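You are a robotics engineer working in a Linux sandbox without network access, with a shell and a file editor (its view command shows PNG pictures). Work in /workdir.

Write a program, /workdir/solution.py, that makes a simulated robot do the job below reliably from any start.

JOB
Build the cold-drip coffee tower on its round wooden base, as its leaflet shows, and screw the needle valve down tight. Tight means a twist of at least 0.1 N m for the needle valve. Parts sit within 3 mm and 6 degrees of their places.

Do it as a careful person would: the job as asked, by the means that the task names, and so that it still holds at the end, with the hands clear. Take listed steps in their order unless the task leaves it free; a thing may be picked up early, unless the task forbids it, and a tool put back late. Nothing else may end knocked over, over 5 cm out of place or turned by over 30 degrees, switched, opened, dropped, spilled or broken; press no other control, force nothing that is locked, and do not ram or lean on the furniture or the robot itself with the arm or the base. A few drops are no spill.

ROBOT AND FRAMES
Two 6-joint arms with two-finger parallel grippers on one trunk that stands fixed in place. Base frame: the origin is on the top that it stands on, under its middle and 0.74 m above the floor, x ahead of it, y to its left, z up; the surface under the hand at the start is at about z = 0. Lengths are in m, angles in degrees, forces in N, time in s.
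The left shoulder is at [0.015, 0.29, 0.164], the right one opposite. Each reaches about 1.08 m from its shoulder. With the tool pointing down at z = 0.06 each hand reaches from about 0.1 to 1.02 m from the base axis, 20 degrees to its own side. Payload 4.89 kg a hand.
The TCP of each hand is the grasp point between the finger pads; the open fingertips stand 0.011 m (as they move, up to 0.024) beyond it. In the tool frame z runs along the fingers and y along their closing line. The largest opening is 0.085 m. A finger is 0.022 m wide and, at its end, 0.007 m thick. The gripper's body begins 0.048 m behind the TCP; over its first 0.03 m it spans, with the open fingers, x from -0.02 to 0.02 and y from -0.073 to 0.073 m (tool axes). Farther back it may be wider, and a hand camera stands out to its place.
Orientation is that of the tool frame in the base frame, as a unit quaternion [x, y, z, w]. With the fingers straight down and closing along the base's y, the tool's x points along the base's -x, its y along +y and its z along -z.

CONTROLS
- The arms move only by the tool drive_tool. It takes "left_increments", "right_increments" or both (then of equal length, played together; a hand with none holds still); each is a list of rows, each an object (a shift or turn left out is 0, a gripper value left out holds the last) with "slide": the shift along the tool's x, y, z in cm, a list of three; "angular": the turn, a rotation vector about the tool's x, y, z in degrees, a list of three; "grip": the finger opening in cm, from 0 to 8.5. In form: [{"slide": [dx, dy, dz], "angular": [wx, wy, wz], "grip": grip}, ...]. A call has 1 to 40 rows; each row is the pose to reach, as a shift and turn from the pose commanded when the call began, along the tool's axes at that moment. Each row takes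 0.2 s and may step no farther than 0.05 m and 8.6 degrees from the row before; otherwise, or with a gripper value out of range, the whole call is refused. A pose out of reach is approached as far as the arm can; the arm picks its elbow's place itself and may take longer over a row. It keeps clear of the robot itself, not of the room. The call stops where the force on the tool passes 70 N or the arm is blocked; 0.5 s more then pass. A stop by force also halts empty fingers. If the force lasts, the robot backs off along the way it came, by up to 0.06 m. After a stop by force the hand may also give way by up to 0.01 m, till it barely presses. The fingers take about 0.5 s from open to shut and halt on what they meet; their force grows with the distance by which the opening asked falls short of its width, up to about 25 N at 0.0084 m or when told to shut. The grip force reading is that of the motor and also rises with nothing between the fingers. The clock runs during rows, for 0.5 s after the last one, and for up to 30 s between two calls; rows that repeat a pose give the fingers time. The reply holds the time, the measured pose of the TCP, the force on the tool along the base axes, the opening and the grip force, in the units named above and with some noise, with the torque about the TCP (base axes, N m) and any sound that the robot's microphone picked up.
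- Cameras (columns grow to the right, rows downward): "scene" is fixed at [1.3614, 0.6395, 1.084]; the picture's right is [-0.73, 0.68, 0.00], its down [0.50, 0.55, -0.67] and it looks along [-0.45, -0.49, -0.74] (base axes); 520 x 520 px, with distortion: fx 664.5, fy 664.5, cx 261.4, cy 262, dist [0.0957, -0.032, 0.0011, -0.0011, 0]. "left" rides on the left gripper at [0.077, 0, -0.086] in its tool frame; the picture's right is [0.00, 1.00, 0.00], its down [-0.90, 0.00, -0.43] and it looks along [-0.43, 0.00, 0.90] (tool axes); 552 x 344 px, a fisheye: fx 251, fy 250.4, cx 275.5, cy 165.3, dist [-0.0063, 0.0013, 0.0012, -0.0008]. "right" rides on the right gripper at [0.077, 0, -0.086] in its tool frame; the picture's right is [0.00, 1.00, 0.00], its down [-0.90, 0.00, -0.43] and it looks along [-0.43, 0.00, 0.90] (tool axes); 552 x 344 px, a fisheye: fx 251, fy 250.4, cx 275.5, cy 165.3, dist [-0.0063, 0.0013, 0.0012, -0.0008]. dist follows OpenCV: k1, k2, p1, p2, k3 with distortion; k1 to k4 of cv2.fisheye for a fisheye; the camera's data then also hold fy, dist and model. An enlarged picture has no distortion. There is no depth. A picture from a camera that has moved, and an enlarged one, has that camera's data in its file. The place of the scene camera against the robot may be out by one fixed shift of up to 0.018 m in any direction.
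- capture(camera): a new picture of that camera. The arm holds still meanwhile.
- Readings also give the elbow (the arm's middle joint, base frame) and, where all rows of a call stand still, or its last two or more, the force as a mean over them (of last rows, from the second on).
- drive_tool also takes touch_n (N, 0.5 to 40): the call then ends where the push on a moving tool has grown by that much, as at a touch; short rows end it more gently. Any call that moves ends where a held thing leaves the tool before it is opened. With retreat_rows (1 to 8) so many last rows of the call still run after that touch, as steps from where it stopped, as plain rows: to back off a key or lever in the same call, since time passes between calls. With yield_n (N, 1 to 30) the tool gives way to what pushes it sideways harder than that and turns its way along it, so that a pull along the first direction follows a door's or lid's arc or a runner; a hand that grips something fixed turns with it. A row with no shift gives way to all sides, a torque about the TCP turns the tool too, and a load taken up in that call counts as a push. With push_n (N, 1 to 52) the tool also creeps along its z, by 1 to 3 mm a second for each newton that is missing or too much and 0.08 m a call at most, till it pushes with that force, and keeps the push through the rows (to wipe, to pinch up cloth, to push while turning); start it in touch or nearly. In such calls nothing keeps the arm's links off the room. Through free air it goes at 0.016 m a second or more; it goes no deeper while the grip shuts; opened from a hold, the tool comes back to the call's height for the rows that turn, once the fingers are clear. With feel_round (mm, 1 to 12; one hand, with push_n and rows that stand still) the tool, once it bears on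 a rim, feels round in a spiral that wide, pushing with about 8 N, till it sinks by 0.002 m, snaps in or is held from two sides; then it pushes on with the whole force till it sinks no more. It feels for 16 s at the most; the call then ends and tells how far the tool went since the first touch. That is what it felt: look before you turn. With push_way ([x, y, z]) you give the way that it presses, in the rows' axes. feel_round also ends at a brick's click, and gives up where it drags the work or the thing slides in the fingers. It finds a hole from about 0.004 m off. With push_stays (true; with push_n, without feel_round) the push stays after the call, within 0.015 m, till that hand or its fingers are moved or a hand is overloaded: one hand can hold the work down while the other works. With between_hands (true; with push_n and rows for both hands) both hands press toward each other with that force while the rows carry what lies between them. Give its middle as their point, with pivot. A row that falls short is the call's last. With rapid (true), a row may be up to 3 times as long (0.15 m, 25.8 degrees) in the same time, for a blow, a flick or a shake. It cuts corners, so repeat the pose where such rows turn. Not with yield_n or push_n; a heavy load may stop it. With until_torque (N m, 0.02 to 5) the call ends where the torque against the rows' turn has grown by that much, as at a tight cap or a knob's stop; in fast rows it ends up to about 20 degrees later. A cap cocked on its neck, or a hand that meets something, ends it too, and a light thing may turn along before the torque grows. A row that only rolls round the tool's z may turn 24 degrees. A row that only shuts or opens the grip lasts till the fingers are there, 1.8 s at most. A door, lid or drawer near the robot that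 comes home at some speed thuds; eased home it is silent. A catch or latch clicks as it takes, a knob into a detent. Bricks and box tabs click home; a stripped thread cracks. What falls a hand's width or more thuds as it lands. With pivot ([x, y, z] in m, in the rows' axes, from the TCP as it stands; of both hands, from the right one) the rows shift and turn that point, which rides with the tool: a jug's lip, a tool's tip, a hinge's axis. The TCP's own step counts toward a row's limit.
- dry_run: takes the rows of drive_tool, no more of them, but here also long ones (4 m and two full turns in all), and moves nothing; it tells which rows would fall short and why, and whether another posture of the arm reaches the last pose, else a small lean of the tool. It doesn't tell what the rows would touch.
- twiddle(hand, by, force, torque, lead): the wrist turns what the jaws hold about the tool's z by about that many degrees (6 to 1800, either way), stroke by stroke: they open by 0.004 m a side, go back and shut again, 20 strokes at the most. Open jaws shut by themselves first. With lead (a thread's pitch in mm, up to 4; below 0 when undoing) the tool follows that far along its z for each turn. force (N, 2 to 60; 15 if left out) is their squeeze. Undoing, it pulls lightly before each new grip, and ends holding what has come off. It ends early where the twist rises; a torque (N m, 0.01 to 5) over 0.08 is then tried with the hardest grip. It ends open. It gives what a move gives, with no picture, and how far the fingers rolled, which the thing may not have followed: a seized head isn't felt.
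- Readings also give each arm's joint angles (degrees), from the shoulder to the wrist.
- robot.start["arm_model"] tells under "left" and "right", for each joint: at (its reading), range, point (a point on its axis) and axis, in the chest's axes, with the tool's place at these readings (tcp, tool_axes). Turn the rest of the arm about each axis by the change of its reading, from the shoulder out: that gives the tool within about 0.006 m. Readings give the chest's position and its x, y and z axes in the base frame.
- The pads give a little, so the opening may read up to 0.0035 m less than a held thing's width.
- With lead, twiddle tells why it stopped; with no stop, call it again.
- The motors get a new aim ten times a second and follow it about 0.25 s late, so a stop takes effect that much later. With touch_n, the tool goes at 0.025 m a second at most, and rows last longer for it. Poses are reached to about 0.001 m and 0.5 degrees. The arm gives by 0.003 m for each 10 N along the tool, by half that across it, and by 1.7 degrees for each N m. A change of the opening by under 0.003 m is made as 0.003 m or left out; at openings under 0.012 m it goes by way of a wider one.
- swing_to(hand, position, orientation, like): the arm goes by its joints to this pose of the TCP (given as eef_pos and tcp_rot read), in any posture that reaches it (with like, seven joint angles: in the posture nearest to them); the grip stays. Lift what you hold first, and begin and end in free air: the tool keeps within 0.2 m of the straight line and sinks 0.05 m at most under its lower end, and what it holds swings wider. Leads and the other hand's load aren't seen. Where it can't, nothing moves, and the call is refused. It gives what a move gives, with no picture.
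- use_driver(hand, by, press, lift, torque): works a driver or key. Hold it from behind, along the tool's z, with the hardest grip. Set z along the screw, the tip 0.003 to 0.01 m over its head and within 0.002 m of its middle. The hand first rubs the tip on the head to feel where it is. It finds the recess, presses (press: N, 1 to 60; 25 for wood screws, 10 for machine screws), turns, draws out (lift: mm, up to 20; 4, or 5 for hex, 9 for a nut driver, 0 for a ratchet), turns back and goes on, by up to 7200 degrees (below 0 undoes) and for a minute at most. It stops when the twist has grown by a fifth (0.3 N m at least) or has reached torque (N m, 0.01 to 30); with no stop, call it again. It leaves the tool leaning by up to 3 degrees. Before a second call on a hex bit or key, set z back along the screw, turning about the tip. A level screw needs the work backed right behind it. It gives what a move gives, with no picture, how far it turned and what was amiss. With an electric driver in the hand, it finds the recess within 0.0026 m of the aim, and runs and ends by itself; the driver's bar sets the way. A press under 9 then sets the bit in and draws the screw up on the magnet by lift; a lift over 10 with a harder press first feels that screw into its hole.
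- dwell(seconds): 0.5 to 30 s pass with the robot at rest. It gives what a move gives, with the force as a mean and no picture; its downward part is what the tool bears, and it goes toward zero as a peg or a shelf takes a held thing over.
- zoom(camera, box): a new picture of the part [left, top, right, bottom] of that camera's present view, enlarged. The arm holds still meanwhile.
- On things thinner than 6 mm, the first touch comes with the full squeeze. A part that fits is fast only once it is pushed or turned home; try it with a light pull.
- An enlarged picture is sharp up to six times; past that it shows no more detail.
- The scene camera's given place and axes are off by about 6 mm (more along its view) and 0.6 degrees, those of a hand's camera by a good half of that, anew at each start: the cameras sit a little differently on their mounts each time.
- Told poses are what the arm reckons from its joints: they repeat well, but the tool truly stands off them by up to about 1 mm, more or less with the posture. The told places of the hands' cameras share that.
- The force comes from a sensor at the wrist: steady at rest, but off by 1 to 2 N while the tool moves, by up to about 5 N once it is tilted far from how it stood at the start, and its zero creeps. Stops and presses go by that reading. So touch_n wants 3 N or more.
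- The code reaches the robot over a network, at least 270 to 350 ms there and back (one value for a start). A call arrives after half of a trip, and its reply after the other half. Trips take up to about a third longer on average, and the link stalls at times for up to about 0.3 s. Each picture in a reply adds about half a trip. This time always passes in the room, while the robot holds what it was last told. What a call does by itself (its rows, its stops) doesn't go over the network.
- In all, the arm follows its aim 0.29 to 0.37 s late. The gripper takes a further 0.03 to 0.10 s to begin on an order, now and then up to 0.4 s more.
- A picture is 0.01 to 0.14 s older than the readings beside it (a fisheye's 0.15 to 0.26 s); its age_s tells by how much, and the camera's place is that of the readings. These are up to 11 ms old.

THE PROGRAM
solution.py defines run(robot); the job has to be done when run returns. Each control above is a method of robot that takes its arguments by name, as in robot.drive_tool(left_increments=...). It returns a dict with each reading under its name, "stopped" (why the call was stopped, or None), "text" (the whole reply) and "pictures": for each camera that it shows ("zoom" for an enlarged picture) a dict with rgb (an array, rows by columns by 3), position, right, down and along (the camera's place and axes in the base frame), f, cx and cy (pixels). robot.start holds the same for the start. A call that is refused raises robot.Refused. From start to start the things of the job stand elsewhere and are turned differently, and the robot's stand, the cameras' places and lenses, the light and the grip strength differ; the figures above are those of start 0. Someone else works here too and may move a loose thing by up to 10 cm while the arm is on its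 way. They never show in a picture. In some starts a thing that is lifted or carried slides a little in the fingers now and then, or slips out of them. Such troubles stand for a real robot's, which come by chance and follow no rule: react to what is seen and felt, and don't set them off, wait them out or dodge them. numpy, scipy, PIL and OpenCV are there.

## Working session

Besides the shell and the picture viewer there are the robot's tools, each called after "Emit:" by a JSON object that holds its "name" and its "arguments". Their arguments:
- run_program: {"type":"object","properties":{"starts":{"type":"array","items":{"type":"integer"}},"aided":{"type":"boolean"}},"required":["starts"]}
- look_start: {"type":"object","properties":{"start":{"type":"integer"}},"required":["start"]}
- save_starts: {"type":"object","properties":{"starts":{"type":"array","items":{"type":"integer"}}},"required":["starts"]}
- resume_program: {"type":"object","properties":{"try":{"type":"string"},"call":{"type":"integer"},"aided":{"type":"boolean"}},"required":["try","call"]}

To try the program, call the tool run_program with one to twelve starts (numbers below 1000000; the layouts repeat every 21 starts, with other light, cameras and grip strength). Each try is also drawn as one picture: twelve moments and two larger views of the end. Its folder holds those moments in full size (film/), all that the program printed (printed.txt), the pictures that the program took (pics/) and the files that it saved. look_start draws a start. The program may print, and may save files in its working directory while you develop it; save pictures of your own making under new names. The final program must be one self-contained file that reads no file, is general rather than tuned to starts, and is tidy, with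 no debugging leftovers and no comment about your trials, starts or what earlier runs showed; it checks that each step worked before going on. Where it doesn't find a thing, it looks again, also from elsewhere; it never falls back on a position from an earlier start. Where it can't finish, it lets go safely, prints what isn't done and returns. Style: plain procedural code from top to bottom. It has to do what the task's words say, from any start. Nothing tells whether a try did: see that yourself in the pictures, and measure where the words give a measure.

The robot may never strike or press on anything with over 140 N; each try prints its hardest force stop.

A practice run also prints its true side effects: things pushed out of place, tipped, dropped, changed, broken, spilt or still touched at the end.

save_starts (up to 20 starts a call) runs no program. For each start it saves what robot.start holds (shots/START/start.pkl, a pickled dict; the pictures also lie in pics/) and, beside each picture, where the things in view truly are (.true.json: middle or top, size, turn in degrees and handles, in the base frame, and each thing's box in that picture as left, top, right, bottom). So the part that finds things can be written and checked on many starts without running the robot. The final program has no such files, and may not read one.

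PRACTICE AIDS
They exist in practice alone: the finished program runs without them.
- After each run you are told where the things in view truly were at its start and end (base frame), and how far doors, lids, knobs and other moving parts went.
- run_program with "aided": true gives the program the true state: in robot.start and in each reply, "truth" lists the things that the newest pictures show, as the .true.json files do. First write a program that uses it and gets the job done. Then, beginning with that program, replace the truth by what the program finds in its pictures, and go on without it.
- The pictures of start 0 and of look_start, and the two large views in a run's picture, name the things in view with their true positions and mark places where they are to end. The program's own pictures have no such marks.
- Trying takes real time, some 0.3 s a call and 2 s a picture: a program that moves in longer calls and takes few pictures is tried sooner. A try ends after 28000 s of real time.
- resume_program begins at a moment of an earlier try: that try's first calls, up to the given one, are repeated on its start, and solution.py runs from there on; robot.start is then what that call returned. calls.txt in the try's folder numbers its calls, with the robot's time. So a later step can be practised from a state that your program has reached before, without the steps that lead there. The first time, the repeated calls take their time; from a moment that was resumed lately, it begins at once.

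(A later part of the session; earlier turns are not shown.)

```bash
cd /workdir && cat src/h_find.py src/i_plan.py src/j_survey.py
```

```text
# ---------------------------------------------------------------- finding things

WORK_AREA = np.array([[0.6, -0.62], [1.12, 0.78]])
STEP = 0.0025


def colour_at(picture, points):
    """The logarithms of brightness, red over green and green over blue, at a table of points."""
    uv = pixels(picture, points)
    red, green, blue = np.moveaxis(np.concatenate([sample(picture["rgb"], uv[k:k + 30000]) for k in range(0, len(uv), 30000)]) + 8, -1, 0)
    return np.log(np.stack([(red + green + blue) / 3, red / green, green / blue], -1))


def grid_over(area, step, height=0.0):
    x, y = np.meshgrid(np.arange(area[0][0], area[1][0], step), np.arange(area[0][1], area[1][1], step), indexing="ij")
    return np.stack([x, y, np.full(x.shape, height)], -1)


def table_colour(picture):
    """The colour of the table in a picture."""
    if "table" not in picture:
        ground = on_level(picture, grid_over([[0, 0], picture["rgb"].shape[1::-1]], 12)[..., :2], 0.0).reshape(-1, 3)
        inside = (ground[:, 0] > 0.67) & (ground[:, 0] < 1.02)
        colours = colour_at(picture, ground[inside if inside.sum() > 100 else slice(None), None])[:, 0]
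        greyness = abs(colours[:, 1:]).sum(1) + (colours[:, 0] < 4.2)
        picture["table"] = np.median(colours[greyness < max(0.25, np.percentile(greyness, 20))], 0)
    return picture["table"]


def has_colour(picture, model, places):
    """At which places of its foot a part's colour would be where the picture shows it."""
    (r, z), limits = COLOURS[model["kind"]]
    around = np.arange(7) * 2 * np.pi / 7
    spots = np.c_[r * np.cos(around), r * np.sin(around), z + 0 * around] * MM @ model["axes"].T
    colours = colour_at(picture, places[:, None] + spots) - table_colour(picture)
    return ((colours > np.array(limits)[:, 0]) & (colours < np.array(limits)[:, 1])).all(-1).sum(1) >= 4


def score_map(pictures, model, grid, step, slack=0):
    """For each place of a grid, how well the pictures that show it agree with the model standing there."""
    total, views = np.zeros(grid.shape[:2]), np.zeros(grid.shape[:2])
    for picture in pictures:
        places = grid[1::3, 1::3]
        rise = HEIGHT[model["kind"]] * model["axes"][:, 2]
        shown = in_frame(picture, pixels(picture, places + 0.2 * rise), 12) & in_frame(picture, pixels(picture, places + 0.9 * rise), 12)
        likely, scores = shown.copy(), np.zeros(total.shape)
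        if shown.any() and model["kind"] in COLOURS:
            likely[shown] = has_colour(picture, model, places[shown])
        shown, likely = (cv2.resize(np.uint8(m), total.shape[::-1], interpolation=cv2.INTER_NEAREST) > 0
                         for m in (shown, shown & ndimage.binary_dilation(likely)))
        if likely.any():
            scores[likely] = scan(picture, model, grid[likely], step).clip(0)
            total += (ndimage.maximum_filter(scores, 1 + 2 * slack) if slack else scores)**2
        views += shown
    return np.sqrt(total / (views + 0.3))


def hole_turn(picture, thing):
    """A ring or the base, turned so that its holes lie on the dark spots."""
    turns = np.arange(0, 120, 1.5)
    angles = np.radians(turns[:, None, None] + np.array([0, 120, 240])[:, None] + [0, 0, 0, -2.5, 2.5])
    out = np.array([0.051, 0.054, 0.057, 0.054, 0.054])
    points = np.stack([out * np.cos(angles), out * np.sin(angles), 0.02 + 0 * angles], -1).reshape(len(turns), -1, 3) + thing["foot"]
    brightness = colour_at(picture, points)[..., 0]
    brightness = np.where(in_frame(picture, pixels(picture, points)), brightness, np.median(brightness))
    return {**thing, "axes": turned(turns[brightness.mean(1).argmin()]), "holes": True}


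def fit_all(pictures, thing, freedom, others=(), shown=0.55):
    """A thing's fits in the pictures that show enough of it, best first."""
    found = []
    for picture in pictures:
        if in_frame(picture, pixels(picture, thing["foot"] + thing["axes"][:, 2] * HEIGHT[thing["kind"]] / 2), 15):
            found.append({**fit(picture, thing, freedom, others), "picture": picture})
    return sorted((f for f in found if f["in_view"] > shown), key=lambda f: -f["agree"] * f["in_view"])


def overlap(a, b):
    """How far two things reach into each other, seen from above."""
    return RADIUS[a["kind"]] + RADIUS[b["kind"]] - np.linalg.norm(middle_of(a)[:2] - middle_of(b)[:2])


def lying_axes(kind, heading):
    """The axes of a part that lies with its top toward the heading."""
    return Rotation.from_euler("ZY", [heading, 90 - LYING[kind][1]], degrees=True).as_matrix()


def rests(kind, fallen):
    """The ways in which a part can rest on the table, each as the height of its foot and its axes."""
    ways = [(0.0, np.eye(3))]
    if fallen and kind == "finial":
        ways.append((HEIGHT[kind], np.diag([1.0, -1.0, -1.0])))
    if fallen and kind in LYING:
        ways += [(LYING[kind][0], lying_axes(kind, a)) for a in np.arange(90, 270 if kind == "post" else 450, 0.3 / HEIGHT[kind])]
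    return ways


def lies(thing):
    """Whether a part lies on its side."""
    return abs(thing["axes"][2, 2]) < 0.7


def is_fallen(thing):
    """Whether a part lies on its side or stands on its head."""
    return thing["axes"][2, 2] < 0.7


def least_for(thing):
    """The least share of a part's edges that must agree with a picture from afar; the flanks of one that lies merge with its shadow."""
    return LEAST[thing["kind"]] * (0.78 if lies(thing) else 1)


def find_parts(pictures, wanted, area, known=(), slack=0, fallen=False, strictness=1.0):
    """Parts on the table, at most so many of each kind as are wanted."""
    grid, guesses, found = grid_over(area, STEP), [], []
    places = grid.reshape(-1, 3)
    for kind, count in wanted.items():
        models = [{"kind": kind, "foot": [0, 0, height] - axes[:, 2] * [1, 1, 0] * HEIGHT[kind] / 2, "axes": axes} for height, axes in rests(kind, fallen)]
        scores = np.array([score_map(pictures, model, grid + model["foot"], STEP, slack).ravel() for model in models])
        for k in peaks(places, scores.max(0), max(RADIUS[kind], 0.016), count + 3):
            for way in {scores[:, k].argmax(), *np.flatnonzero([not lies(model) for model in models])}:
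                guess = {**models[way], "foot": places[k] + models[way]["foot"]}
                fits = fit_all(pictures, guess, loose(1.5 + 1.5 * slack, 0.5 * slack, 0, 5 * lies(guess)), known)[:3]
                if fits and fits[0]["agree"] > strictness * least_for(guess):
                    guesses.append((np.mean([f["agree"] for f in fits]) + scores[way, k] - 2 * least_for(guess), fits[0]))
    for _, guess in sorted(guesses, key=lambda g: -g[0]):
        if sum(t["kind"] == guess["kind"] for t in found) < wanted[guess["kind"]] and all(overlap(guess, t) < 0.005 + 0.003 * slack for t in [*found, *known]):
            thing = {key: guess[key] for key in ("kind", "foot", "axes")}
            found.append(hole_turn(guess["picture"], thing) if thing["kind"] in ("base", "ring") else thing)
    return found


def find_rack(pictures, area):
    """The rack, and the posts and the needle that stand in it."""
    grid = grid_over(area, STEP)
    maps = {kind: score_map(pictures, {"kind": kind, "axes": np.eye(3)}, grid + [0, 0, z], STEP, 1) for kind, _, _, z in RACK_PLACES[-2:]}
    best = (0.0, None, None)
    for turn in np.arange(0, 360, 1.0):
        total = sum(np.roll(maps[kind], -np.round(turned(turn)[:2, :2] @ [x, y] / STEP).astype(int), (0, 1)) for kind, x, y, _ in RACK_PLACES)
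        best = max(best, (total.max() / len(RACK_PLACES), turn, total.argmax()), key=lambda b: b[0])
    if best[0] < 0.27:
        return None, []
    rack = {"foot": grid.reshape(-1, 3)[best[2]], "axes": turned(best[1]), "block": RACK}
    return rack, [{"kind": kind, "foot": rack["foot"] + rack["axes"] @ place, "axes": np.eye(3)} for kind, *place in RACK_PLACES]


def calibrate(job, pictures, things, slack):
    """Correct both cameras' mounts and the things' places so that all pictures agree."""
    sights = [(k, f) for k, thing in enumerate(things) for f in
              fit_all(pictures, thing, loose(slack, slack / 3, 0, 1.5 * ("holes" in thing)), [t for t in things + job["blocks"] if t is not thing])
              if f["agree"] > LEAST[thing["kind"]]]
    trust = np.r_[[0.004] * 3, [0.008] * 3]

    def misfit(x):
        for picture in pictures:
            remount(picture, x[:6] if picture["hand"] == "left" else x[6:12])
        errors = [x[:6] / trust, x[6:12] / trust, x[12:] / 0.05]
        for k, sight in sights:
            (own, uv, normals, weights), (dx, dy) = sight["matches"], x[12 + 2 * k:14 + 2 * k]
            points = own @ sight["axes"].T + things[k]["foot"] + [dx, dy, 0]
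            errors.append(((pixels(sight["picture"], points) - uv) * normals).sum(1) * np.sqrt(weights * 40 / weights.sum()))
        return np.concatenate(errors)

    x = least_squares(misfit, np.r_[job["mount"]["left"], job["mount"]["right"], np.zeros(2 * len(things))], loss="soft_l1", x_scale=MM, ftol=1e-4).x
    misfit(x)
    job["mount"] = {"left": x[:6], "right": x[6:12]}
    for k, thing in enumerate(things):
        thing["foot"] = thing["foot"] + [*x[12 + 2 * k:14 + 2 * k], 0]


def find_leaflets(pictures):
    """The standing leaflets along the near side of the work area."""
    grid, guesses, found = grid_over([[0.38, -0.95], [0.72, 1.05]], 0.005), [], []
    places = grid.reshape(-1, 3)
    for facings in (np.arange(-8, 9, 2), np.arange(172, 189, 2)):
        scores = np.array([score_map(pictures, {"kind": "leaflet", "axes": turned(a)}, grid, 0.005).ravel() for a in facings])
        for k in peaks(places, scores.max(0), 0.04, 12):
            guess = {"kind": "leaflet", "foot": places[k], "axes": turned(facings[scores[:, k].argmax()])}
            fits = fit_all(pictures, guess, loose(4, 0, 0, 1.5))
            if fits and fits[0]["agree"] > 0.3:
                guesses.append((sum(f["agree"] for f in fits) / (len(fits) + 0.3), fits[0]))
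    for merit, best in sorted(guesses, key=lambda g: -g[0]):
        if merit > 0.25 and all(abs(best["foot"][1] - other["foot"][1]) > 0.38 for other in found):
            found.append({key: best[key] for key in ("kind", "foot", "axes")})
    return found


def find_fences(pictures, things):
    """Blocks over the other things on the table, on either side of the job's parts."""
    grid, fences = grid_over([[0.7, -1.0], [1.0, 1.1]], 0.005), []
    shown = np.array([in_frame(picture, pixels(picture, grid)) for picture in pictures])
    strange = np.array([(abs(colour_at(picture, grid) - table_colour(picture)) > [0.4, 0.12, 0.15]).any(-1) for picture in pictures])
    taken = grid[0, ((strange & shown).sum(0) >= 0.6 * shown.sum(0)).sum(0) >= 3, 1]
    for side in (-1, 1):
        span = max(side * t["foot"][1] for t in things) + 0.1
        edge = min(side * taken[side * taken > span], default=span)
        fences.append({"foot": np.array([0.9, side * (edge + 0.3), 0]), "axes": np.eye(3), "block": (0.6, 0.6, 0.2)})
    return fences

# ---------------------------------------------------------------- choosing grasps

# A grasp is a lean of the fingers from the part's axis and a style: deep or shallow, on a part that stands or lies, or on its head.
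DEEP, SHALLOW, LAID_DEEP, LAID_SHALLOW, UPENDED = range(5)
LEANS, STYLES = np.array([(lean, style) for style, (least, most) in enumerate([(0, 80), (0, 80), (40, 120), (40, 110), (130, 170)])
                          for lean in range(-most, most + 1, 5) if abs(lean) >= least]).T
GAPS = (0.014, 0.007)


def grasps_for(kind):
    """For each grasp, the tool's pose in the frame of the part that it pinches."""
    width, covered, lowest, spare = np.array(GRIPS[kind]) * MM
    axes, slant = tool_axes(0.0, LEANS), np.radians(abs(LEANS))
    aside, beyond = np.clip(LEANS / 45, -1, 1) * 0.007, np.clip(abs(LEANS) / 30 - 1.5, 0, 1) * 0.005
    height = np.maximum(covered + beyond, lowest + (0.011 - abs(aside)) * np.sin(slant) + beyond * np.cos(slant)) + (STYLES == SHALLOW) * spare
    pinch = np.c_[0 * height, np.full(len(height), 0.0442 * (kind == "ring")), height]
    # On a fallen part, the pads' lowest corner dips past its axis; a shallow grasp leaves room to tilt the hand.
    fallen = STYLES >= LAID_DEEP
    dip, rise = np.where(STYLES == LAID_SHALLOW, 0.2, 0.4)[fallen] * min(width, 0.025), np.tan(slant[fallen])
    pinch[fallen, 0] = dip * np.sign(LEANS[fallen])
    pinch[fallen, 2] = covered + 0.004 + np.where(rise > 0, np.minimum(dip * rise, 0.022 * np.sin(slant[fallen])), -dip / rise)
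    pinch[STYLES == UPENDED, 2] = HEIGHT[kind] - 0.002 - 0.022 * np.sin(slant[STYLES == UPENDED])
    aside[fallen], beyond[fallen] = -0.011 * np.sign(LEANS[fallen] * rise), 0
    return pinch - np.einsum("nij,nj->ni", axes, np.c_[aside, 0 * aside, fingertip(width) - beyond]), axes


def spins(thing):
    """The turns about a part's axis from which it can be held."""
    if lies(thing):
        return np.degrees(np.arctan2(thing["axes"][2, 1], thing["axes"][2, 0])) + np.array([0, 180, -9, 9, 171, 189])
    return np.arange(0, 360, 10.0)


def poses_round(thing, grasps, turns):
    """The tool poses, by grasp and turn, of grasps that are turned about the part's axis."""
    axes = thing["axes"] @ Rotation.from_euler("z", np.reshape(turns, (-1, 1)), degrees=True).as_matrix()
    return thing["foot"] + np.einsum("tij,gj->gti", axes, np.reshape(grasps[0], (-1, 3))), axes @ np.reshape(grasps[1], (-1, 1, 3, 3))


def ease(job, hand, places, axes, opening, shifts, skip=(), watched=True):
    """How comfortably a hand stands in these poses when shifted in these ways: 1 at best, and 0 or less where it cannot."""
    shape, places, axes = places.shape[:-1], places.reshape(-1, 3), axes.reshape(-1, 3, 3)
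    merit, balls = np.where(axes[:, 2, 2] < -0.15, 1.0, -1.0), gripper_balls(opening)
    for shift in shifts:
        merit[np.isnan(joints_for(hand, places + shift, axes)).any(1)] = -1
    for shift in shifts:
        alive = np.flatnonzero(merit > 0)
        if len(alive):
            q = joints_for(hand, places[alive] + shift, axes[alive])
            arm, near, table = clearances(job, hand, q, balls, skip)
            joints = np.min([q[:, 2] - 12, (q[:, 4] - 13) / 2, (167 - q[:, 4]) / 2, (174 - abs(q[:, 5])) / 0.8], 0)
            merit[alive] = np.min([merit[alive], (arm - 0.004) / 0.02, (near - 0.0007) / 0.005, (table - 0.0007) / 0.001, joints / 16], 0)
    for failed_hand, p, failed_axes in job["shunned"]:
        merit[(failed_hand == hand) & (np.linalg.norm((places - p)[:, :2], axis=1) < 0.04) & (angle_between(axes, failed_axes) < 20)] *= 0.6
    steep = np.degrees(np.arccos(axes[:, 2] @ CAMERA_IN_TOOL / np.linalg.norm(CAMERA_IN_TOOL)))
    return (merit * np.interp(steep * watched, [45, 80, 130], [1, 0.55, 0.1])).reshape(shape)


def lift_for(thing):
    """How far to lift a part straight up before it may go anywhere."""
    return 0.035 + 0.02 * (thing["foot"][2] > 0.003 and not is_fallen(thing))


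def taking_merits(job, hand, thing, pose, gap, wanted=slice(None)):
    """By grasp and turn: how well a hand can take a part that rests in this pose, or put it down so."""
    places, axes = poses_round(pose, [g[wanted] for g in grasps_for(thing["kind"])], spins(pose))
    merits = np.full((len(LEANS), places.shape[1]), -1.0)
    merits[wanted] = ease(job, hand, places, axes, GRIPS[thing["kind"]][0] * MM + gap, np.outer([0, 1, 0.5], lift_for(pose) * UP), [thing])
    return merits * (1 - 0.15 * (gap < max(GAPS)))


def setting_merits(job, hand, thing, seat, grasps, turns):
    """By grasp and turn: how well a hand can bring a part to its seat, and from how far above to let it slide home."""
    places, axes = poses_round(seat, grasps, turns)
    shorts = np.array(seat.get("shorts", [0])) * MM
    merits = np.array([(1 - 15 * short) * ease(job, hand, places, axes, GRIPS[seat["kind"]][0] * MM + 0.006,
                                              np.outer([short, seat["depth"] + 0.014, (short + seat["depth"]) / 2 + 0.007], UP), [thing])
                       for short in shorts])
    return merits.max(0), shorts[merits.argmax(0)]


def seat_merits(job, thing, seat):
    """For each hand, by grasp and by the turn at which it takes the part: how well it can then set it in its seat."""
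    merits = {}
    for hand in SIDE:
        table = setting_merits(job, hand, thing, seat, grasps_for(seat["kind"]), spins(seat))[0]
        merits[hand] = np.tile(table.reshape(len(LEANS), 3, -1).max(1), 3) if "holes" in seat else table.max(1, keepdims=True)
    return merits


def plan_grasp(job, thing, after=None, pose=None):
    """The best way to take a part, given how well each grasp serves afterwards; its merit is 0 if there is none."""
    pose, best = pose or thing, {"merit": 0.0}
    tip_hidden = (thing["kind"] == "needle") & (abs(LEANS + 35) < 12)
    style = np.array([0, 0, 1, 0.8, 0] if lies(pose) else [0, 0, 0, 0, 1] if is_fallen(pose) else [1, 0.7, 0, 0, 0])[STYLES]
    worth = (style * (1 - 0.5 * tip_hidden) * np.interp(abs(LEANS + 4), [0, 60, 125], [1, 0.75, 0.6]))[:, None]
    for hand in SIDE:
        later = np.ones_like(worth) if after is None else after[hand]
        for gap in GAPS:
            wanted = (later * worth).max(1) * (1 - 0.15 * (gap < max(GAPS))) > best["merit"]
            if wanted.any():
                merits = np.minimum(taking_merits(job, hand, thing, pose, gap, wanted), later) * worth
                grasp, turn = np.unravel_index(merits.argmax(), merits.shape)
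                if merits.max() > best["merit"]:
                    best = {"merit": merits.max(), "hand": hand, "number": grasp, "grasp": [g[grasp] for g in grasps_for(thing["kind"])],
                            "turn": spins(pose)[turn], "opening": GRIPS[thing["kind"]][0] * MM + gap}
    return best


def seats_of(base):
    """Where each part of the tower belongs, in the order of the leaflet."""
    seats = []
    holes = HOLES @ base["axes"].T
    holes = holes[base.setdefault("order", np.argsort(-holes[:, 0]))]
    for number, (kind, height, depth) in enumerate(STEPS):
        nth = STEPS[:number].count((kind, height, depth))
        seat = {"kind": kind, "foot": base["foot"] + [0, 0, height * MM], "axes": base["axes"], "depth": depth * MM,
                "shorts": SHORTS.get(kind, [0])}
        if kind in ("post", "finial"):
            seat["foot"] = seat["foot"] + holes[nth]
        if kind == "ring":
            seat["holes"] = True
        seats.append(seat)
    return seats

# ---------------------------------------------------------------- the first look round

LEAFLETS = 4


def park(job, hand):
    """Take a hand out of the other's way."""
    if np.linalg.norm(tcp(job, hand)[0] - parking(hand)[0]) > 0.01:
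        travel(job, hand, *parking(hand))


def look_round(job, offset):
    """Pictures of the work area, and higher ones of the leaflets, from a safe height."""
    job["blocks"] = [{"foot": np.array([0.8, 0, 0]), "axes": np.eye(3), "block": (0.8, 2.4, 0.27)}]
    low, high = [], []
    for hand, low_places, high_places in (("right", (-0.08, -0.2, -0.35), (-0.15, -0.45, -0.75)), ("left", (0.1, 0.3, 0.5), (0.75, 0.45, 0.15))):
        park(job, OTHER[hand])
        for y, (x, heading, lean) in zip(np.add(low_places, offset * SIDE[hand]), ((0.76, -115, -12), (0.78, 0, 3), (0.77, 150, -12))):
            travel(job, hand, np.array([x, y, 0.37]), tool_axes(heading * SIDE[hand], lean), grip=0.085)
            low += [look(job, hand, np.array([ahead, y + aside, 0]), 0.16) for ahead in (0.75, 0.96) for aside in (-0.12, 0.12)]
        for y in high_places:
            travel(job, hand, np.array([0.55 - offset, y, 0.53]), tool_axes(0, -5))
            high.append(look(job, hand, np.array([0.55, y, 0.15]), 0.4))
    job["blocks"] = []
    return low, high


def make_out(job, low, high):
    """Find the parts and the leaflets in these pictures; tells which parts are missing."""
    marks = find_parts(low, {kind: COUNTS[kind] for kind in ("base", "ring", "funnel", "filter", "lid", "chamber")}, WORK_AREA, slack=2)
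    for slack in (5, 1.5):
        calibrate(job, low, marks, slack)
    rack, things = find_rack(low, WORK_AREA)
    if rack is None:
        return ["rack"]
    job["blocks"] = [rack]
    things += find_parts(low, {kind: count for kind, count in COUNTS.items() if kind != "finial"}, WORK_AREA, things)
    things += find_parts(low, {"finial": COUNTS["finial"]}, WORK_AREA, things, fallen=True)
    calibrate(job, low, things, 1.0)
    needle = things[len(RACK_PLACES) - 1]
    rack["foot"] = np.mean([post["foot"] - rack["axes"] @ place[1:] for post, place in zip(things, RACK_PLACES[:-1])], 0)
    needle["foot"] = rack["foot"] + rack["axes"] @ RACK_PLACES[-1][1:]
    socket = {"kind": "socket", "foot": needle["foot"] * [1, 1, 0] + RACK[2] * UP, "axes": np.eye(3)}
    needle["home"] = {**as_seat("needle", needle), "on": [socket]}
    for picture in high:
        remount(picture, job["mount"][picture["hand"]])
    job["things"], job["leaflets"], job["fences"] = things, find_leaflets(high), find_fences(low, things)
    return [kind for kind, count in COUNTS.items() for _ in range(count - sum(t["kind"] == kind for t in things))]


def survey(job):
    """Look round, from other places and from nearer if need be, till all is found; gives the pictures of the work area."""
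    for hand in SIDE:
        slide(job, hand, tcp(job, hand)[0] * [1, 1, 0] + 0.42 * UP)
    low, high = [], []
    for offset in (0.0, 0.06, 0.11):
        low, high = (new + old[:len(new)] for new, old in zip(look_round(job, offset), (low, high)))
        missing = make_out(job, low, high)
        note("survey", missing, len(job["leaflets"]))
        if not missing and len(job["leaflets"]) >= LEAFLETS:
            break
    if "rack" in missing:
        raise Trouble("the rack of posts cannot be found")
    for kind in missing:
        thing = {"kind": kind, "foot": job["blocks"][0]["foot"].copy(), "axes": np.eye(3), **({"holes": True} if kind in ("base", "ring") else {})}
        find_again(job, thing)
        job["things"].append(thing)
    job["built"] = [t for t in job["things"] if t["kind"] == "base"]
    return low


def learn_mounts(job, pictures):
    """Close looks at the base from several sides show exactly how each camera sits."""
    base = job["built"][0]
    headings, leans = (a.ravel() for a in np.meshgrid(np.arange(0, 360, 10.0), np.arange(-60, 21, 5.0)))
    axes = tool_axes(headings, leans)
    places = base["foot"] + 0.085 * UP - 0.02 * axes[:, :, 0]
    for hand in ("left", "right"):
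        park(job, OTHER[hand])
        merit = ease(job, hand, places, axes, 0.085, [0 * UP, -0.02 * UP]) - 0.006 * abs(leans + 10)
        chosen = []
        while len(chosen) < 3 and merit.max() > 0:
            chosen.append(merit.argmax())
            merit[angle_between(axes, axes[chosen[-1]]) < 85] = 0
        for k in sorted(chosen, key=lambda k: joints_for(hand, places[k], axes[k])[0, 5]):
            travel(job, hand, places[k], axes[k])
            pictures = pictures + [look(job, hand, middle_of(base), 0.085)]
    for slack in (1.5, 0.5):
        calibrate(job, pictures, job["things"], slack)
```

```bash
cd /workdir && cat src/k_act.py
```

```text
# ---------------------------------------------------------------- watching the parts

def note(*words):
    pass


def others_than(job, thing):
    return [t for t in job["things"] + job["blocks"] if t is not thing and not t.get("lost")]


def move_to(thing, pose):
    thing["foot"], thing["axes"] = pose["foot"].copy(), pose["axes"]


def inspect(job, hand, thing, freedom, target=None, wider=()):
    """A close look at a thing, and its fit; wider searches are taken only where they agree clearly better."""
    kind, others = thing["kind"], others_than(job, thing)
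    picture = look(job, hand, middle_of(thing) if target is None else target, max(RADIUS[kind], 0.4 * HEIGHT[kind]) + 0.022)
    starts = [shifted(thing, np.radians([0, 0, 0, 0, 0, spin])) for spin in (range(-8, 9, 2) if "holes" in thing else [0])]
    seen = max((fit(picture, start, freedom, others) for start in starts), key=lambda f: f["agree"])
    for factor in wider:
        rough = fit(picture, thing, freedom * factor, others)
        if rough["agree"] > seen["agree"] + 0.03:
            seen = max(seen, fit(picture, rough, freedom, others), key=lambda f: f["agree"])
    return {**seen, "there": seen["agree"] > LEAST[kind] * (1.15 if kind == "finial" else 0.9) and seen["in_view"] > 0.2, "picture": picture}


def view_from_above(job, target, taken):
    """A wide picture round a point of the table, from another side than those already taken; None if there is no way."""
    headings, leans, aways = (a.ravel() for a in np.meshgrid(np.arange(0, 360, 15.0), np.arange(-50, 31, 10.0), [0.27, 0.35, 0.45]))
    axes = tool_axes(headings, leans)
    sights = axes @ [-0.2, 0, 0.98]
    places = target - aways[:, None] * sights - axes @ CAMERA_IN_TOOL
    worth = -sights[:, 2] - aways
    for picture in taken:
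        worth = worth * np.minimum(np.linalg.norm(target - aways[:, None] * sights - picture["eye"], axis=1) / 0.2, 1)
    merits = np.array([ease(job, hand, places, axes, 0.085, [0 * UP, -0.04 * UP]) * worth.clip(0) for hand in SIDE])
    side, best = np.unravel_index(merits.argmax(), merits.shape)
    hand = list(SIDE)[side]
    try:
        park(job, OTHER[hand])
        travel(job, hand, places[best], axes[best], grip=0.085 if job["held"][hand] is None else None)
    except Trouble:
        return None
    return look(job, hand, target, 0.15)


def best_rest(job, thing, pictures, area, strictness):
    """The pose in this area, or else a pose that the part has had, in which it agrees best with the pictures; None if none agrees."""
    known = [t for t in others_than(job, thing) if "kind" in t and not is_held(job, t)]
    poses = [thing, thing.get("home"), thing.get("seat"), *find_parts(pictures, {thing["kind"]: 1}, area, known, 0, True, strictness)]
    options = [fit_all(pictures, {**thing, "foot": pose["foot"], "axes": pose["axes"]}, loose(2, 0, 0, 2 * ("holes" in thing) + 3 * lies(pose)), known, 0.25)
               for pose in poses if pose]
    options = [fits[:3] for fits in options if fits and fits[0]["agree"] > strictness * least_for(fits[0])]
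    return max(options, key=lambda fits: np.mean([f["agree"] for f in fits]) - least_for(fits[0]), default=[None])[0]


def find_again(job, thing, at_hand=()):
    """Look for a part that is not where it was: first close by, then all over the table."""
    thing["lost"], last, pictures = True, middle_of(thing) * [1, 1, 0], [{**picture, "target": None} for picture in at_hand]
    low, high = sorted(fence["foot"][1] - np.sign(fence["foot"][1]) * fence["block"][1] / 2 for fence in job["fences"])
    all_over = [np.array([x, y, 0]) for y in np.arange(low + 0.1, high, 0.19) for x in (0.74, 0.94)]
    for targets, area, strictness in (([last] * 2, last[:2] + [[-0.13], [0.13]], 1.1), ([last] * 2, last[:2] + [[-0.16], [0.16]], 1.05),
                                      (all_over, WORK_AREA, 1.0), (all_over, WORK_AREA, 0.85)):
        for target in targets:
            picture = view_from_above(job, target, [p for p in pictures if p["target"] is target])
            pictures += [{**picture, "target": target}] if picture else []
        found = best_rest(job, thing, pictures, area, strictness)
        note("search", thing["kind"], len(pictures), found and found["foot"] * 1000, found and found["axes"][:, 2], found and found["agree"])
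        if found:
            move_to(thing, found)
            thing["lost"] = False
            return
    raise Trouble(f"the {thing['kind']} cannot be found")


def sight(job, hand, thing):
    """Take a close look at a resting part and correct its place; tells whether it was about there, or had to be looked for."""
    freedom = loose(2, 1, 0, 3 * lies(thing) + 1.5 * ("holes" in thing))
    if thing["kind"] == "needle" and not lies(thing):
        freedom = np.vstack([loose(0.7, 0.5), np.radians(1.5) * np.array([[0, -0.037, 0, 1, 0, 0], [0.037, 0, 0, 0, 1, 0]])])
    seen = inspect(job, hand, thing, freedom, wider=[2.5])
    note("look", thing, seen)
    if thing["kind"] == "finial" and not lies(thing):
        over = shifted(thing, np.r_[(seen["foot"] - thing["foot"]) * [1, 1, 0], np.pi, 0, 0])
        for _ in range(2):
            over = fit(seen["picture"], over, loose(3), others_than(job, thing))
        if over["agree"] > max(seen["agree"] + 0.15 * is_fallen(thing), 0.55):
            note("over", over["agree"])
            move_to(thing, over)
            return False
    if not seen["there"]:
        find_again(job, thing, [seen["picture"]])
        return False
    seen["foot"][2] = thing["foot"][2]
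    moved = np.linalg.norm(seen["foot"] - thing["foot"])
    move_to(thing, seen)
    return moved < 0.006


def check_hold(job, hand):
    """See how the part sits in the fingers; tells whether it sits about as it did."""
    thing, (p, axes) = job["held"][hand], tcp(job, hand)
    freedom = np.zeros((5, 6))
    freedom[:3, :3], freedom[3:, 3:] = axes.T * np.array([[1.5], [1.0], [1.5]]) * MM, axes.T[:2] * np.radians([[0.5], [2]])
    if "holes" in thing:
        freedom = np.vstack([freedom, loose(spin=1.5)])
    seen = inspect(job, hand, thing, freedom, wider=[2.5, 5])
    note("hold", thing, seen)
    if not seen["there"]:
        return True
    slid = np.linalg.norm(seen["foot"] - thing["foot"]) > 0.005 or angle_between(seen["axes"], thing["axes"]) > 6
    move_to(thing, seen)
    thing["in_hand"] = axes.T @ (seen["foot"] - p), axes.T @ seen["axes"]
    return not slid


def measure_seat(job, hand, seat):
    """Look at what a part is to stand on, and correct its seat by that."""
    for support in seat["on"]:
        target = support["foot"] + HEIGHT[support["kind"]] * UP * (0.9 if support["kind"] == "post" else 0.7)
        seen = inspect(job, hand, support, loose(2, 1, 0, 1.5 * ("holes" in support)), target)
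        note("seat", support, seen)
        if seen["there"]:
            off = (seen["foot"] - support["foot"]) * [1, 1, 0]
            move_to(support, {**seen, "foot": support["foot"] + off * np.clip(np.linalg.norm(off) / 0.002, 0.7, 1)})
        elif support is job["built"][-1] is job["built"][0] and seen["in_view"] > 0.2:
            support["lost"] = True
            raise Trouble("the base is not where it was")
    if len(seat["on"]) == 3:
        feet = np.array([post["foot"] for post in seat["on"]])
        spokes = (feet - feet.mean(0)) @ [1, 1j, 0]
        seat["foot"][:2], seat["axes"] = feet.mean(0)[:2], turned(np.angle((spokes**3).sum(), deg=True) / 3)
    elif seat["on"]:
        support = seat["on"][0]
        holes = support["foot"] + (HOLES if seat["kind"] in ("post", "finial") else np.zeros((1, 3))) @ support["axes"].T
        seat["foot"][:2] = holes[np.linalg.norm((holes - seat["foot"])[:, :2], axis=1).argmin(), :2]


# ---------------------------------------------------------------- taking and setting down

NUDGES = [0 * UP] * 2 + [far * turned(angle)[:, 0] for far, step in ((0.0015, 90), (0.003, 60)) for angle in range(0, 360, step)]


def grasp_of(thing):
    """The tool's pose in the frame of the part that it holds."""
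    place, axes = thing["in_hand"]
    return -axes.T @ place, axes.T


def pose_on(thing, grasp, turn):
    places, axes = poses_round(thing, grasp, turn)
    return places[0, 0], axes[0, 0]


def as_seat(kind, pose):
    """A resting pose as a seat to set a part down in."""
    return {"kind": kind, "foot": pose["foot"].copy(), "axes": pose["axes"], "depth": 0.02, "on": []}


def take(job, thing, plan):
    """Pinch a part as planned and lift it."""
    hand, kind, lift = plan["hand"], thing["kind"], lift_for(thing) * UP
    note("plan", "take", kind, {**plan, "lean": LEANS[plan["number"]], "style": STYLES[plan["number"]]})
    park(job, OTHER[hand])
    p, axes = pose_on(thing, plan["grasp"], plan["turn"])
    travel(job, hand, p + lift, axes, grip=plan["opening"])
    if not sight(job, hand, thing):
        raise Trouble(f"the {kind} has moved")
    p, axes = pose_on(thing, plan["grasp"], plan["turn"])
    slide(job, hand, p + 0.85 * lift, axes)
    if slide(job, hand, p, step=0.005, touch_n=5)["stopped"] and tcp(job, hand)[0][2] > p[2] + 0.002:
        slide(job, hand, p + lift)
        raise Trouble(f"the fingers met something over the {kind}")
    set_grip(job, hand, 0)
    if abs(job["now"][hand + "_grip_width"] - GRIPS[kind][0] * MM) > 0.004:
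        set_grip(job, hand, plan["opening"])
        slide(job, hand, p + lift, step=0.012)
        raise Trouble(f"the fingers have missed the {kind}")
    p, axes = tcp(job, hand)
    own_axes = thing["axes"] if "holes" in thing else thing["axes"] @ turned(plan["turn"])
    thing["in_hand"] = axes.T @ (thing["foot"] - p) * [1, kind == "ring", 1], axes.T @ own_axes
    if kind != "needle":
        thing["home"] = as_seat(kind, thing)
    job["held"][hand] = thing
    slide(job, hand, job["aim"][hand][0] + lift, step=0.012)


def over_seat(job, hand, seat):
    """The tool pose, nearest in turn to the present one, that has the held part in its seat."""
    (places,), (axes,) = poses_round(seat, grasp_of(job["held"][hand]), np.arange(0, 360, 120 if "holes" in seat else 0.25))
    nearest = angle_between(axes, job["aim"][hand][1]).argmin()
    return places[nearest], axes[nearest]


def hover(job, hand, thing, grasp, seat, rise=0.0, grip=None):
    """Take a hand over a seat in the best turn for its grasp; tells how far over the seat it is to let go."""
    turns = np.arange(0, 360, 120) if "holes" in seat else spins(seat)
    (merits,), (shorts,) = setting_merits(job, hand, thing, seat, grasp, turns)
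    (places,), (axes,) = poses_round(seat, grasp, turns)
    best = (merits * (1 - 0.0003 * angle_between(axes, job["aim"][hand][1]))).argmax()
    if merits[best] <= 0:
        raise Trouble(f"the {hand} hand cannot bring the {seat['kind']} to its place")
    park(job, OTHER[hand])
    travel(job, hand, places[best] + (seat["depth"] + 0.014 + rise) * UP, axes[best], grip)
    return shorts[best]


def bring_home(job, hand, seat):
    """Lower a held part into its seat till it is home."""
    thing, depth = job["held"][hand], seat["depth"]
    thing["seat"] = seat
    for nudge in NUDGES:
        short = hover(job, hand, thing, grasp_of(thing), seat)
        if not check_hold(job, hand):
            continue
        measure_seat(job, hand, seat)
        p, axes = over_seat(job, hand, seat)
        slide(job, hand, p + nudge + (depth + 0.008) * UP, axes)
        slide(job, hand, p + nudge + (depth + 0.003) * UP, rest=1)
        for _ in range(3):
            slide(job, hand, p + nudge + (short or -0.003) * UP, step=0.0015, touch_n=4)
            left = tcp(job, hand)[0][2] - p[2] - short
            if left < 0.002:
                break
        note("short", (tcp(job, hand)[0] - p) * 1000, short)
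        if left < 0.003:
            return
        slide(job, hand, p + nudge + (depth + 0.014) * UP, step=0.008)
    raise Trouble(f"the {seat['kind']} does not go home")


def let_go(job, hand, seat):
    """Open the fingers, draw the hand off, and see that the part stays in its seat."""
    thing, job["held"][hand] = job["held"][hand], None
    top = job["aim"][hand][0] + (seat["foot"][2] - thing["foot"][2] + max(seat["depth"] + 0.014, 0.03)) * UP
    set_grip(job, hand, job["now"][hand + "_grip_width"] + 0.007)
    move_to(thing, {**seat, "axes": thing["axes"] if is_fallen(seat) else turned(np.degrees(np.arctan2(*thing["axes"][1::-1, 0])))})
    slide(job, hand, top, step=0.012)
    seen = inspect(job, hand, thing, loose(1.5, 1.5, 2, 1.5 * ("holes" in thing) + 3 * lies(thing)), wider=[3])
    note("done", thing, seen)
    off = (seen["foot"] - seat["foot"]) @ seen["picture"]["axes"] * [1, 1, 0.45]
    if not seen["there"]:
        thing["lost"] = True
    elif np.linalg.norm(off) > 0.005 or seen["axes"][:, 2] @ seat["axes"][:, 2] < np.cos(np.radians(6)):
        move_to(thing, seen)
    else:
        return
    raise Trouble(f"the {seat['kind']} has not stayed in its place")


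def set_down(job, hand, seat):
    bring_home(job, hand, seat)
    let_go(job, hand, seat)
```

```bash
cd /workdir && cat src/l_stage.py
```

```text
# ---------------------------------------------------------------- bringing parts within reach

GOOD = 0.3
WAYS = np.array([turned(angle)[:, 0] for angle in range(0, 360, 15)])
# How the needle's tip pulls a part: the tip's height, the height at which it touches, how far behind the part's axis
# it stands there, and the longest pull (mm); then how far it may slant (degrees).
HOOKS = {"lid": (8, 15, 0, 80, 24), "funnel": (2.5, 5.5, 0, 80, 24), "vessel": (19, 19, -10, 80, 12), "chamber": (6, 6, -7, 80, 12),
         "ring": (6, 19, -15, 80, 36), "sieve": (11.5, 21, 13, 30, 36), "filter": (1.5, 4, 25, 30, 36), "finial": (5, 11.5, 17, 20, 36),
         "carafe": (3, 10, 43, 40, 12), "base": (13, 19, 0, 40, 12)}


def loose_parts(job, kind=None):
    return [t for t in job["things"] if kind in (None, t["kind"]) and not any(t is b for b in job["built"])]


def imagine(job, number):
    """The room as it will be when a step's turn has come, and that step's seat."""
    seats, done = seats_of(job["built"][0]), len(job["built"]) - 1
    left = loose_parts(job)
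    for seat in seats[done:number]:
        if seat["kind"] != seats[number]["kind"]:
            del left[[t["kind"] for t in left].index(seat["kind"])]
    return {**job, "things": job["built"] + seats[done:number] + left}, seats[number]


def step_of(job, thing):
    """The step that a loose part is likely to serve."""
    steps = [number for number, step in enumerate(STEPS) if step[0] == thing["kind"] and number >= len(job["built"]) - 1]
    return steps[[t is thing for t in loose_parts(job, thing["kind"])].index(True)]


def spread(thing):
    """The radius that a resting part takes up on the table."""
    return max(RADIUS[thing["kind"]], lies(thing) * HEIGHT[thing["kind"]] / 2)


def on_table(thing):
    return thing["foot"][2] < 0.002 + (LYING[thing["kind"]][0] if lies(thing) else is_fallen(thing) * HEIGHT[thing["kind"]])


def room_at(job, thing, places):
    """The gap that a part would have to all else with its middle over these places of the table."""
    gaps = [leaflet_gap(leaflet, places + 0.01 * UP) for leaflet in job["leaflets"]]
    for other in others_than(job, thing) + job["fences"]:
        if not is_held(job, other):
            gaps.append(thing_gap(other, places + 0.01 * UP) if "block" in other else
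                        np.linalg.norm((places - middle_of(other))[..., :2], axis=-1) - spread(other))
    return np.min(gaps, 0) - spread(thing)


def resting_seats(job, thing, away_from=None):
    """Free poses for a part on the table or on the rack, which both hands reach; those that are near and roomy first."""
    kind, places = thing["kind"], grid_over([[0.66, -0.6], [0.93, 0.76]], 0.01).reshape(-1, 3)
    room = room_at(job, thing, places)
    if away_from is not None:
        room = np.minimum(room, np.linalg.norm((places - away_from["foot"])[:, :2], axis=1) - 0.13)
    roomy = peaks(places, np.where(room > 0.015, 0.3 + 6 * np.minimum(room, 0.06) - abs(places[:, 0] - 0.77), 0), 0.05, 24)
    others = peaks(places, np.where(room > 0.01, 2 - places[:, 0] - abs(places[:, 1] - thing["foot"][1]), 0), 0.035, 70)
    spots = list(places[roomy + others])
    if kind != "ring" and HEIGHT[kind] < 0.08 and away_from is None:
        rack = job["blocks"][0]
        on_rack = rack["foot"] + np.outer([0, -0.035, 0.035, -0.07, 0.07], rack["axes"][:, 1]) + RACK[2] * UP
        spots[8:8] = on_rack[room_at({**job, "blocks": []}, thing, on_rack) > 0.008]
    ways = [(0.0, np.eye(3))] * (HEIGHT[kind] < 0.08)
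    if is_fallen(thing):
        ways += [(LYING[kind][0], lying_axes(kind, heading)) for heading in range(0, 360, 30)]
        ways += [(HEIGHT[kind], thing["axes"])] * (not lies(thing))
    return [as_seat(kind, {"foot": spot + [0, 0, height] - axes[:, 2] * [1, 1, 0] * HEIGHT[kind] / 2, "axes": axes})
            for spot in spots for height, axes in ways]


def promise(job, thing, after, pose):
    """How well a part serves its step from a pose. It counts a little that it can be carried on from there, or at least be raised."""
    onward = np.where(STYLES <= SHALLOW, 0.2, np.interp(abs(LEANS), [40, 60, 120, 135, 155], [0.16, 0.11, 0.06, 0.035, 0.005]))[:, None]
    return plan_grasp(job, thing, {hand: np.maximum(after[hand], onward) for hand in SIDE}, pose)["merit"]


def relocate(job, thing, number, least, away_from=None):
    """Put a part down where it serves its step better than at present, if it can be carried there with the least merit given."""
    if plan_grasp(job, thing)["merit"] <= least:
        return False
    world, seat = imagine(job, number)
    after, rests = seat_merits(world, thing, seat), resting_seats(job, thing, away_from)
    best = {"merit": 0.003 + 1.1 * (away_from is None) * promise(world, thing, after, thing)}
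    for enough, rest in zip(np.linspace(0.6, -0.3, len(rests)).clip(0.1 if is_fallen(thing) else GOOD - 0.02), rests):
        later = promise(world, thing, after, rest)
        plan = plan_grasp(job, thing, seat_merits(job, thing, rest)) if later > best["merit"] + 0.002 else {"merit": 0.0}
        if plan["merit"] > least and min(later, 3 * plan["merit"]) > best["merit"]:
            best = {"merit": min(later, 3 * plan["merit"]), "plan": plan, "rest": rest}
        if "plan" in best and best["merit"] > enough:
            break
    if "plan" not in best:
        return False
    note("plan", "relocate", thing["kind"], best["merit"], best["rest"]["foot"] * 1000, best["rest"]["axes"][:, 2])
    take(job, thing, best["plan"])
    set_down(job, best["plan"]["hand"], best["rest"])
    return True


def slide_field(job, thing):
    """Places round a part, and how far it would have to slide from each to where it can be taken with ease."""
    grid = middle_of(thing) * [1, 1, 0] + grid_over([[-0.2, -0.2], [0.105, 0.205]], 0.01)
    free = (room_at(job, thing, grid) > min(0.004, room_at(job, thing, grid[20, 20]) - 0.001)) & (grid[..., 0] < grid[20, 20, 0] + 0.015)
    few = np.flatnonzero((LEANS % 15 == 0) & ((STYLES == (LAID_SHALLOW if lies(thing) else UPENDED)) if is_fallen(thing) else (STYLES == DEEP) & (LEANS >= -45) & (LEANS <= 0)))
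    places, axes = poses_round(thing, [g[few] for g in grasps_for(thing["kind"])], spins(thing)[::1 if lies(thing) else 2])
    places = places + (grid[free] - grid[20, 20])[:, None, None]
    axes, good = np.broadcast_to(axes, places.shape + (3,)), np.zeros(free.shape, bool)
    for hand in SIDE:
        good[free] |= ease(job, hand, places, axes, GRIPS[thing["kind"]][0] * MM + max(GAPS), [0 * UP], [thing]).max((1, 2)) > 0.5
    field = np.where(ndimage.binary_erosion(good), 0.0, 9.0)
    for _ in range(30):
        field = np.where(free, ndimage.grey_erosion(field, structure=-0.01 * np.hypot(*np.mgrid[-2:3, -2:3]), mode="constant", cval=9), 9)
    return grid, field


def useful_pulls(job, thing, grid, field):
    """The straight pulls (way, length, worth) that bring a part nearer to where it can be taken, best first."""
    start, pulls = middle_of(thing) * [1, 1, 0], []
    lengths = np.arange(0, 0.0201 if lies(thing) else HOOKS[thing["kind"]][3] * MM + 1e-4, 0.005)
    for way in WAYS:
        path = start + lengths[:, None] * way
        cells = ((path - grid[0, 0])[:, :2] / 0.01).T
        known = ndimage.map_coordinates(np.float64(field < 1), cells, order=1)
        left = ndimage.map_coordinates(field * (field < 1), cells, order=1) / np.maximum(known, 1e-9) + 9 * (known < 0.01)
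        room = room_at(job, thing, path)
        gain = np.where(np.minimum.accumulate(room) > min(0.003, room[0] - 0.0005), left[0] - left, 0)
        best = (gain - 0.3 * lengths).argmax()
        if left[0] < 1 and best > 0:
            pulls.append((way, lengths[best], gain[best] - 0.3 * lengths[best]))
    return sorted(pulls, key=lambda pull: -pull[2])[:8]


def hook_poses(thing, way, headings, slants):
    """Poses of the needle that hook a part to pull it this way, and how far over them it is clear of the part."""
    kind, point = thing["kind"], middle_of(thing) * [1, 1, 0]
    if is_fallen(thing):
        along = abs(way @ thing["axes"][:, 2])
        tip, touch, behind = 0.002, 0.009 if lies(thing) else 0.002, along * HEIGHT[kind] / 2 + np.sqrt(1 - along**2) * RADIUS[kind] + 0.007
    else:
        tip, touch, behind = np.array(HOOKS[kind][:3]) * MM
    if kind == "base":
        point = point + max(HOLES @ thing["axes"].T, key=lambda hole: hole @ way)
    axes = Rotation.from_euler("ZY", np.c_[headings, -slants], degrees=True).as_matrix()
    depths = (touch - tip) * (1 - (behind == 0) * abs(slants) / 40)
    feet = point - behind * way + touch * UP - axes[:, :, 2] * (depths / axes[:, 2, 2])[:, None]
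    return feet, axes, (2 * RADIUS[kind] if lies(thing) else HEIGHT[kind]) + 0.012 - tip


def shaft_of(foot, axes):
    """Points along the needle's axis."""
    return foot[..., None, :] + axes[..., None, :, 2] * np.linspace(0.003, 0.08, 30)[:, None]


def hook_merits(job, hand, thing, way, length, grasps):
    """By grasp of the needle: how well a hand can pull a part so, and the needle's best heading and slant for it."""
    most, needle = 12 if lies(thing) else HOOKS[thing["kind"]][4], loose_parts(job, "needle")[0]
    headings, slants = (a.ravel() for a in np.meshgrid(np.arange(0, 360, 10.0), np.arange(-most, most + 1, 12.0)))
    feet, axes, rise = hook_poses(thing, way, headings, slants)
    shaft = shaft_of(feet, axes)
    others = [t for t in others_than(job, thing) if t is not needle]
    clear = np.min([balls_gap(others, shaft + share * length * way, 0.005) for share in (0, 0.5, 1)], 0) > 0
    if lies(thing) or HOOKS[thing["kind"]][2]:
        clear &= np.min([thing_gap(thing, shaft + share * rise * UP).min(1) for share in np.linspace(0, 1, 9)], 0) > 0.004
    if thing["kind"] == "finial" and not is_fallen(thing):
        # A finial stays on its foot best where the shaft lies along its head.
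        clear = clear * (abs(axes[:, :, 2] @ way + 0.02) < 0.06) * np.interp(abs(slants), [12, 24, 36], [1, 0.3, 0.1])
    places = feet + np.einsum("nij,gj->gni", axes, np.reshape(grasps[0], (-1, 3)))
    shifts = [0 * UP, length * way, rise * UP, max(length, 0.03) * way + rise * UP]
    merits = ease(job, hand, places, axes @ np.reshape(grasps[1], (-1, 1, 3, 3)), 0.022, shifts, [needle]) * clear * (1 - 0.005 * abs(slants))
    return merits.max(1), headings[merits.argmax(1)], slants[merits.argmax(1)]


def take_needle(job, thing, pulls):
    """Take the needle in the grasp that serves these pulls best; gives the hand, or None if none serves."""
    needle, grasps = loose_parts(job, "needle")[0], grasps_for("needle")
    useful = np.flatnonzero((abs(LEANS) <= 50) & np.isin(STYLES, (DEEP, LAID_DEEP)))
    after = {hand: np.zeros((len(LEANS), 1)) for hand in SIDE}
    for hand in SIDE:
        for way, length, worth in pulls:
            merits = hook_merits(job, hand, thing, way, length, [g[useful] for g in grasps])[0]
            after[hand][useful, 0] = np.maximum(after[hand][useful, 0], merits * worth / pulls[0][2])
    plan = plan_grasp(job, needle, after)
    if plan["merit"] <= 0:
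        return None
    take(job, needle, plan)
    return plan["hand"]


def pull(job, hand, thing, pulls):
    """Make the best of these pulls with the held needle; tells whether any was within reach."""
    needle = job["held"][hand]
    options = [(hook_merits(job, hand, thing, way, length, grasp_of(needle)), way, length, worth) for way, length, worth in pulls]
    (merit, heading, slant), way, length, _ = max(options, key=lambda o: min(o[0][0][0], 0.6) * o[3])
    note("plan", "pull", thing["kind"], hand, merit, heading, slant, way[:2] * length * 1000)
    if merit[0] <= 0:
        return False

    def tool_pose():
        (foot,), (axes,), rise = hook_poses(thing, way, heading, slant)
        return foot + axes @ grasp_of(needle)[0], axes @ grasp_of(needle)[1], rise * UP

    p, axes, rise = tool_pose()
    park(job, OTHER[hand])
    travel(job, hand, p + rise + 0.03 * way, axes)
    if not (check_hold(job, hand) and sight(job, hand, thing)):
        return True
    p, axes, rise = tool_pose()
    slide(job, hand, p + rise, axes, rest=1)
    if not slide(job, hand, p, step=0.004, touch_n=4)["stopped"] or tcp(job, hand)[0][2] < p[2] + 0.002:
        gaps = [thing_gap(thing, shaft_of(needle["foot"], needle["axes"]) + k * MM * way).min() for k in range(12)]
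        slack = max(np.argmax(np.array(gaps) < 0.003), 1) * MM
        slide(job, hand, job["aim"][hand][0] + (length + slack) * way, step=0.003, touch_n=6)
        thing["foot"] = thing["foot"] + max((tcp(job, hand)[0] - p) @ way - slack, 0) * way
        slide(job, hand, job["aim"][hand][0] - 0.5 * slack * way)
    slide(job, hand, job["aim"][hand][0] + rise, step=0.006)
    sight(job, hand, thing)
    return True


def drag(job, thing, next_pulls):
    """Slide a part over the table with the needle's tip for as long as there are pulls to make; tells whether it has moved."""
    track, pulls = [thing["foot"].copy()], next_pulls()
    hand = take_needle(job, thing, pulls) if pulls else None
    if hand is None:
        return False
    while pulls and len(track) < 16 and pull(job, hand, thing, pulls):
        track.append(thing["foot"].copy())
        pulls = next_pulls() if len(track) < 4 or np.linalg.norm(track[-1] - track[-4]) > 0.004 else []
    set_down(job, hand, job["held"][hand]["home"])
    return np.linalg.norm(track[-1] - track[0]) > 0.004


def clear_round(job, thing, wanted):
    """Move a neighbour away from a part, if without its neighbours it could be taken with the merit wanted; tells whether one was moved."""
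    def distance(other):
        return np.linalg.norm(other["foot"] - thing["foot"]) - spread(other)

    def merit_without(parts):
        return plan_grasp({**job, "things": [t for t in job["things"] if not any(t is part for part in parts)]}, thing)["merit"]

    near = [t for t in loose_parts(job) if t is not thing and on_table(t) and distance(t) < 0.11]
    return merit_without(near) >= wanted and any(relocate(job, t, step_of(job, t), 0.1, away_from=thing)
                                                 for t in sorted(near, key=lambda t: distance(t) - merit_without([t])))


def slide_near(job, thing):
    """Slide a part toward a place where it can be taken with ease; tells whether it has moved."""
    if thing["kind"] == "needle" or not on_table(thing):
        return False
    grid, field = slide_field(job, thing)
    return drag(job, thing, lambda: useful_pulls(job, thing, grid, field))


def bring_near(job, thing, number, with_seat):
    """Carry or slide a part till it can be taken when its step has come (and, if asked, be set in its seat)."""
    for _ in range(10):
        world, seat = imagine(job, number)
        after = seat_merits(world, thing, seat) if with_seat else None
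        present = plan_grasp(world, thing, after)["merit"]
        if present >= min(GOOD - 0.05, 0.6 * max(m.max() for m in after.values()) if after else 1):
            return
        if not (relocate(job, thing, number, 0.15) or clear_round(job, thing, max(GOOD, plan_grasp(job, thing)["merit"] + 0.15))
                or slide_near(job, thing) or relocate(job, thing, number, 0.0) or present < 0.1 and clear_round(job, thing, 0.0)):
            return


def bring_base_near(job):
    """Where a seat is out of reach, slide the base a little way toward the arms."""
    base, start = job["built"][0], job.setdefault("base was", job["built"][0]["foot"].copy())

    def next_pulls():
        left = 0.044 - np.linalg.norm(base["foot"] - start)
        worlds = [imagine(job, number) for number in (2, 13, 17)]
        if left < 0.006 or all(max(m.max() for m in seat_merits(world, None, seat).values()) > GOOD for world, seat in worlds):
            return []
        pulls = [(way, min(left, 0.02), -way[0]) for way in WAYS if way[0] < -0.7]
        return sorted((p for p in pulls if room_at(job, base, base["foot"] + p[0] * p[1]) > 0.002), key=lambda p: -p[2])

    drag(job, base, next_pulls)
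```

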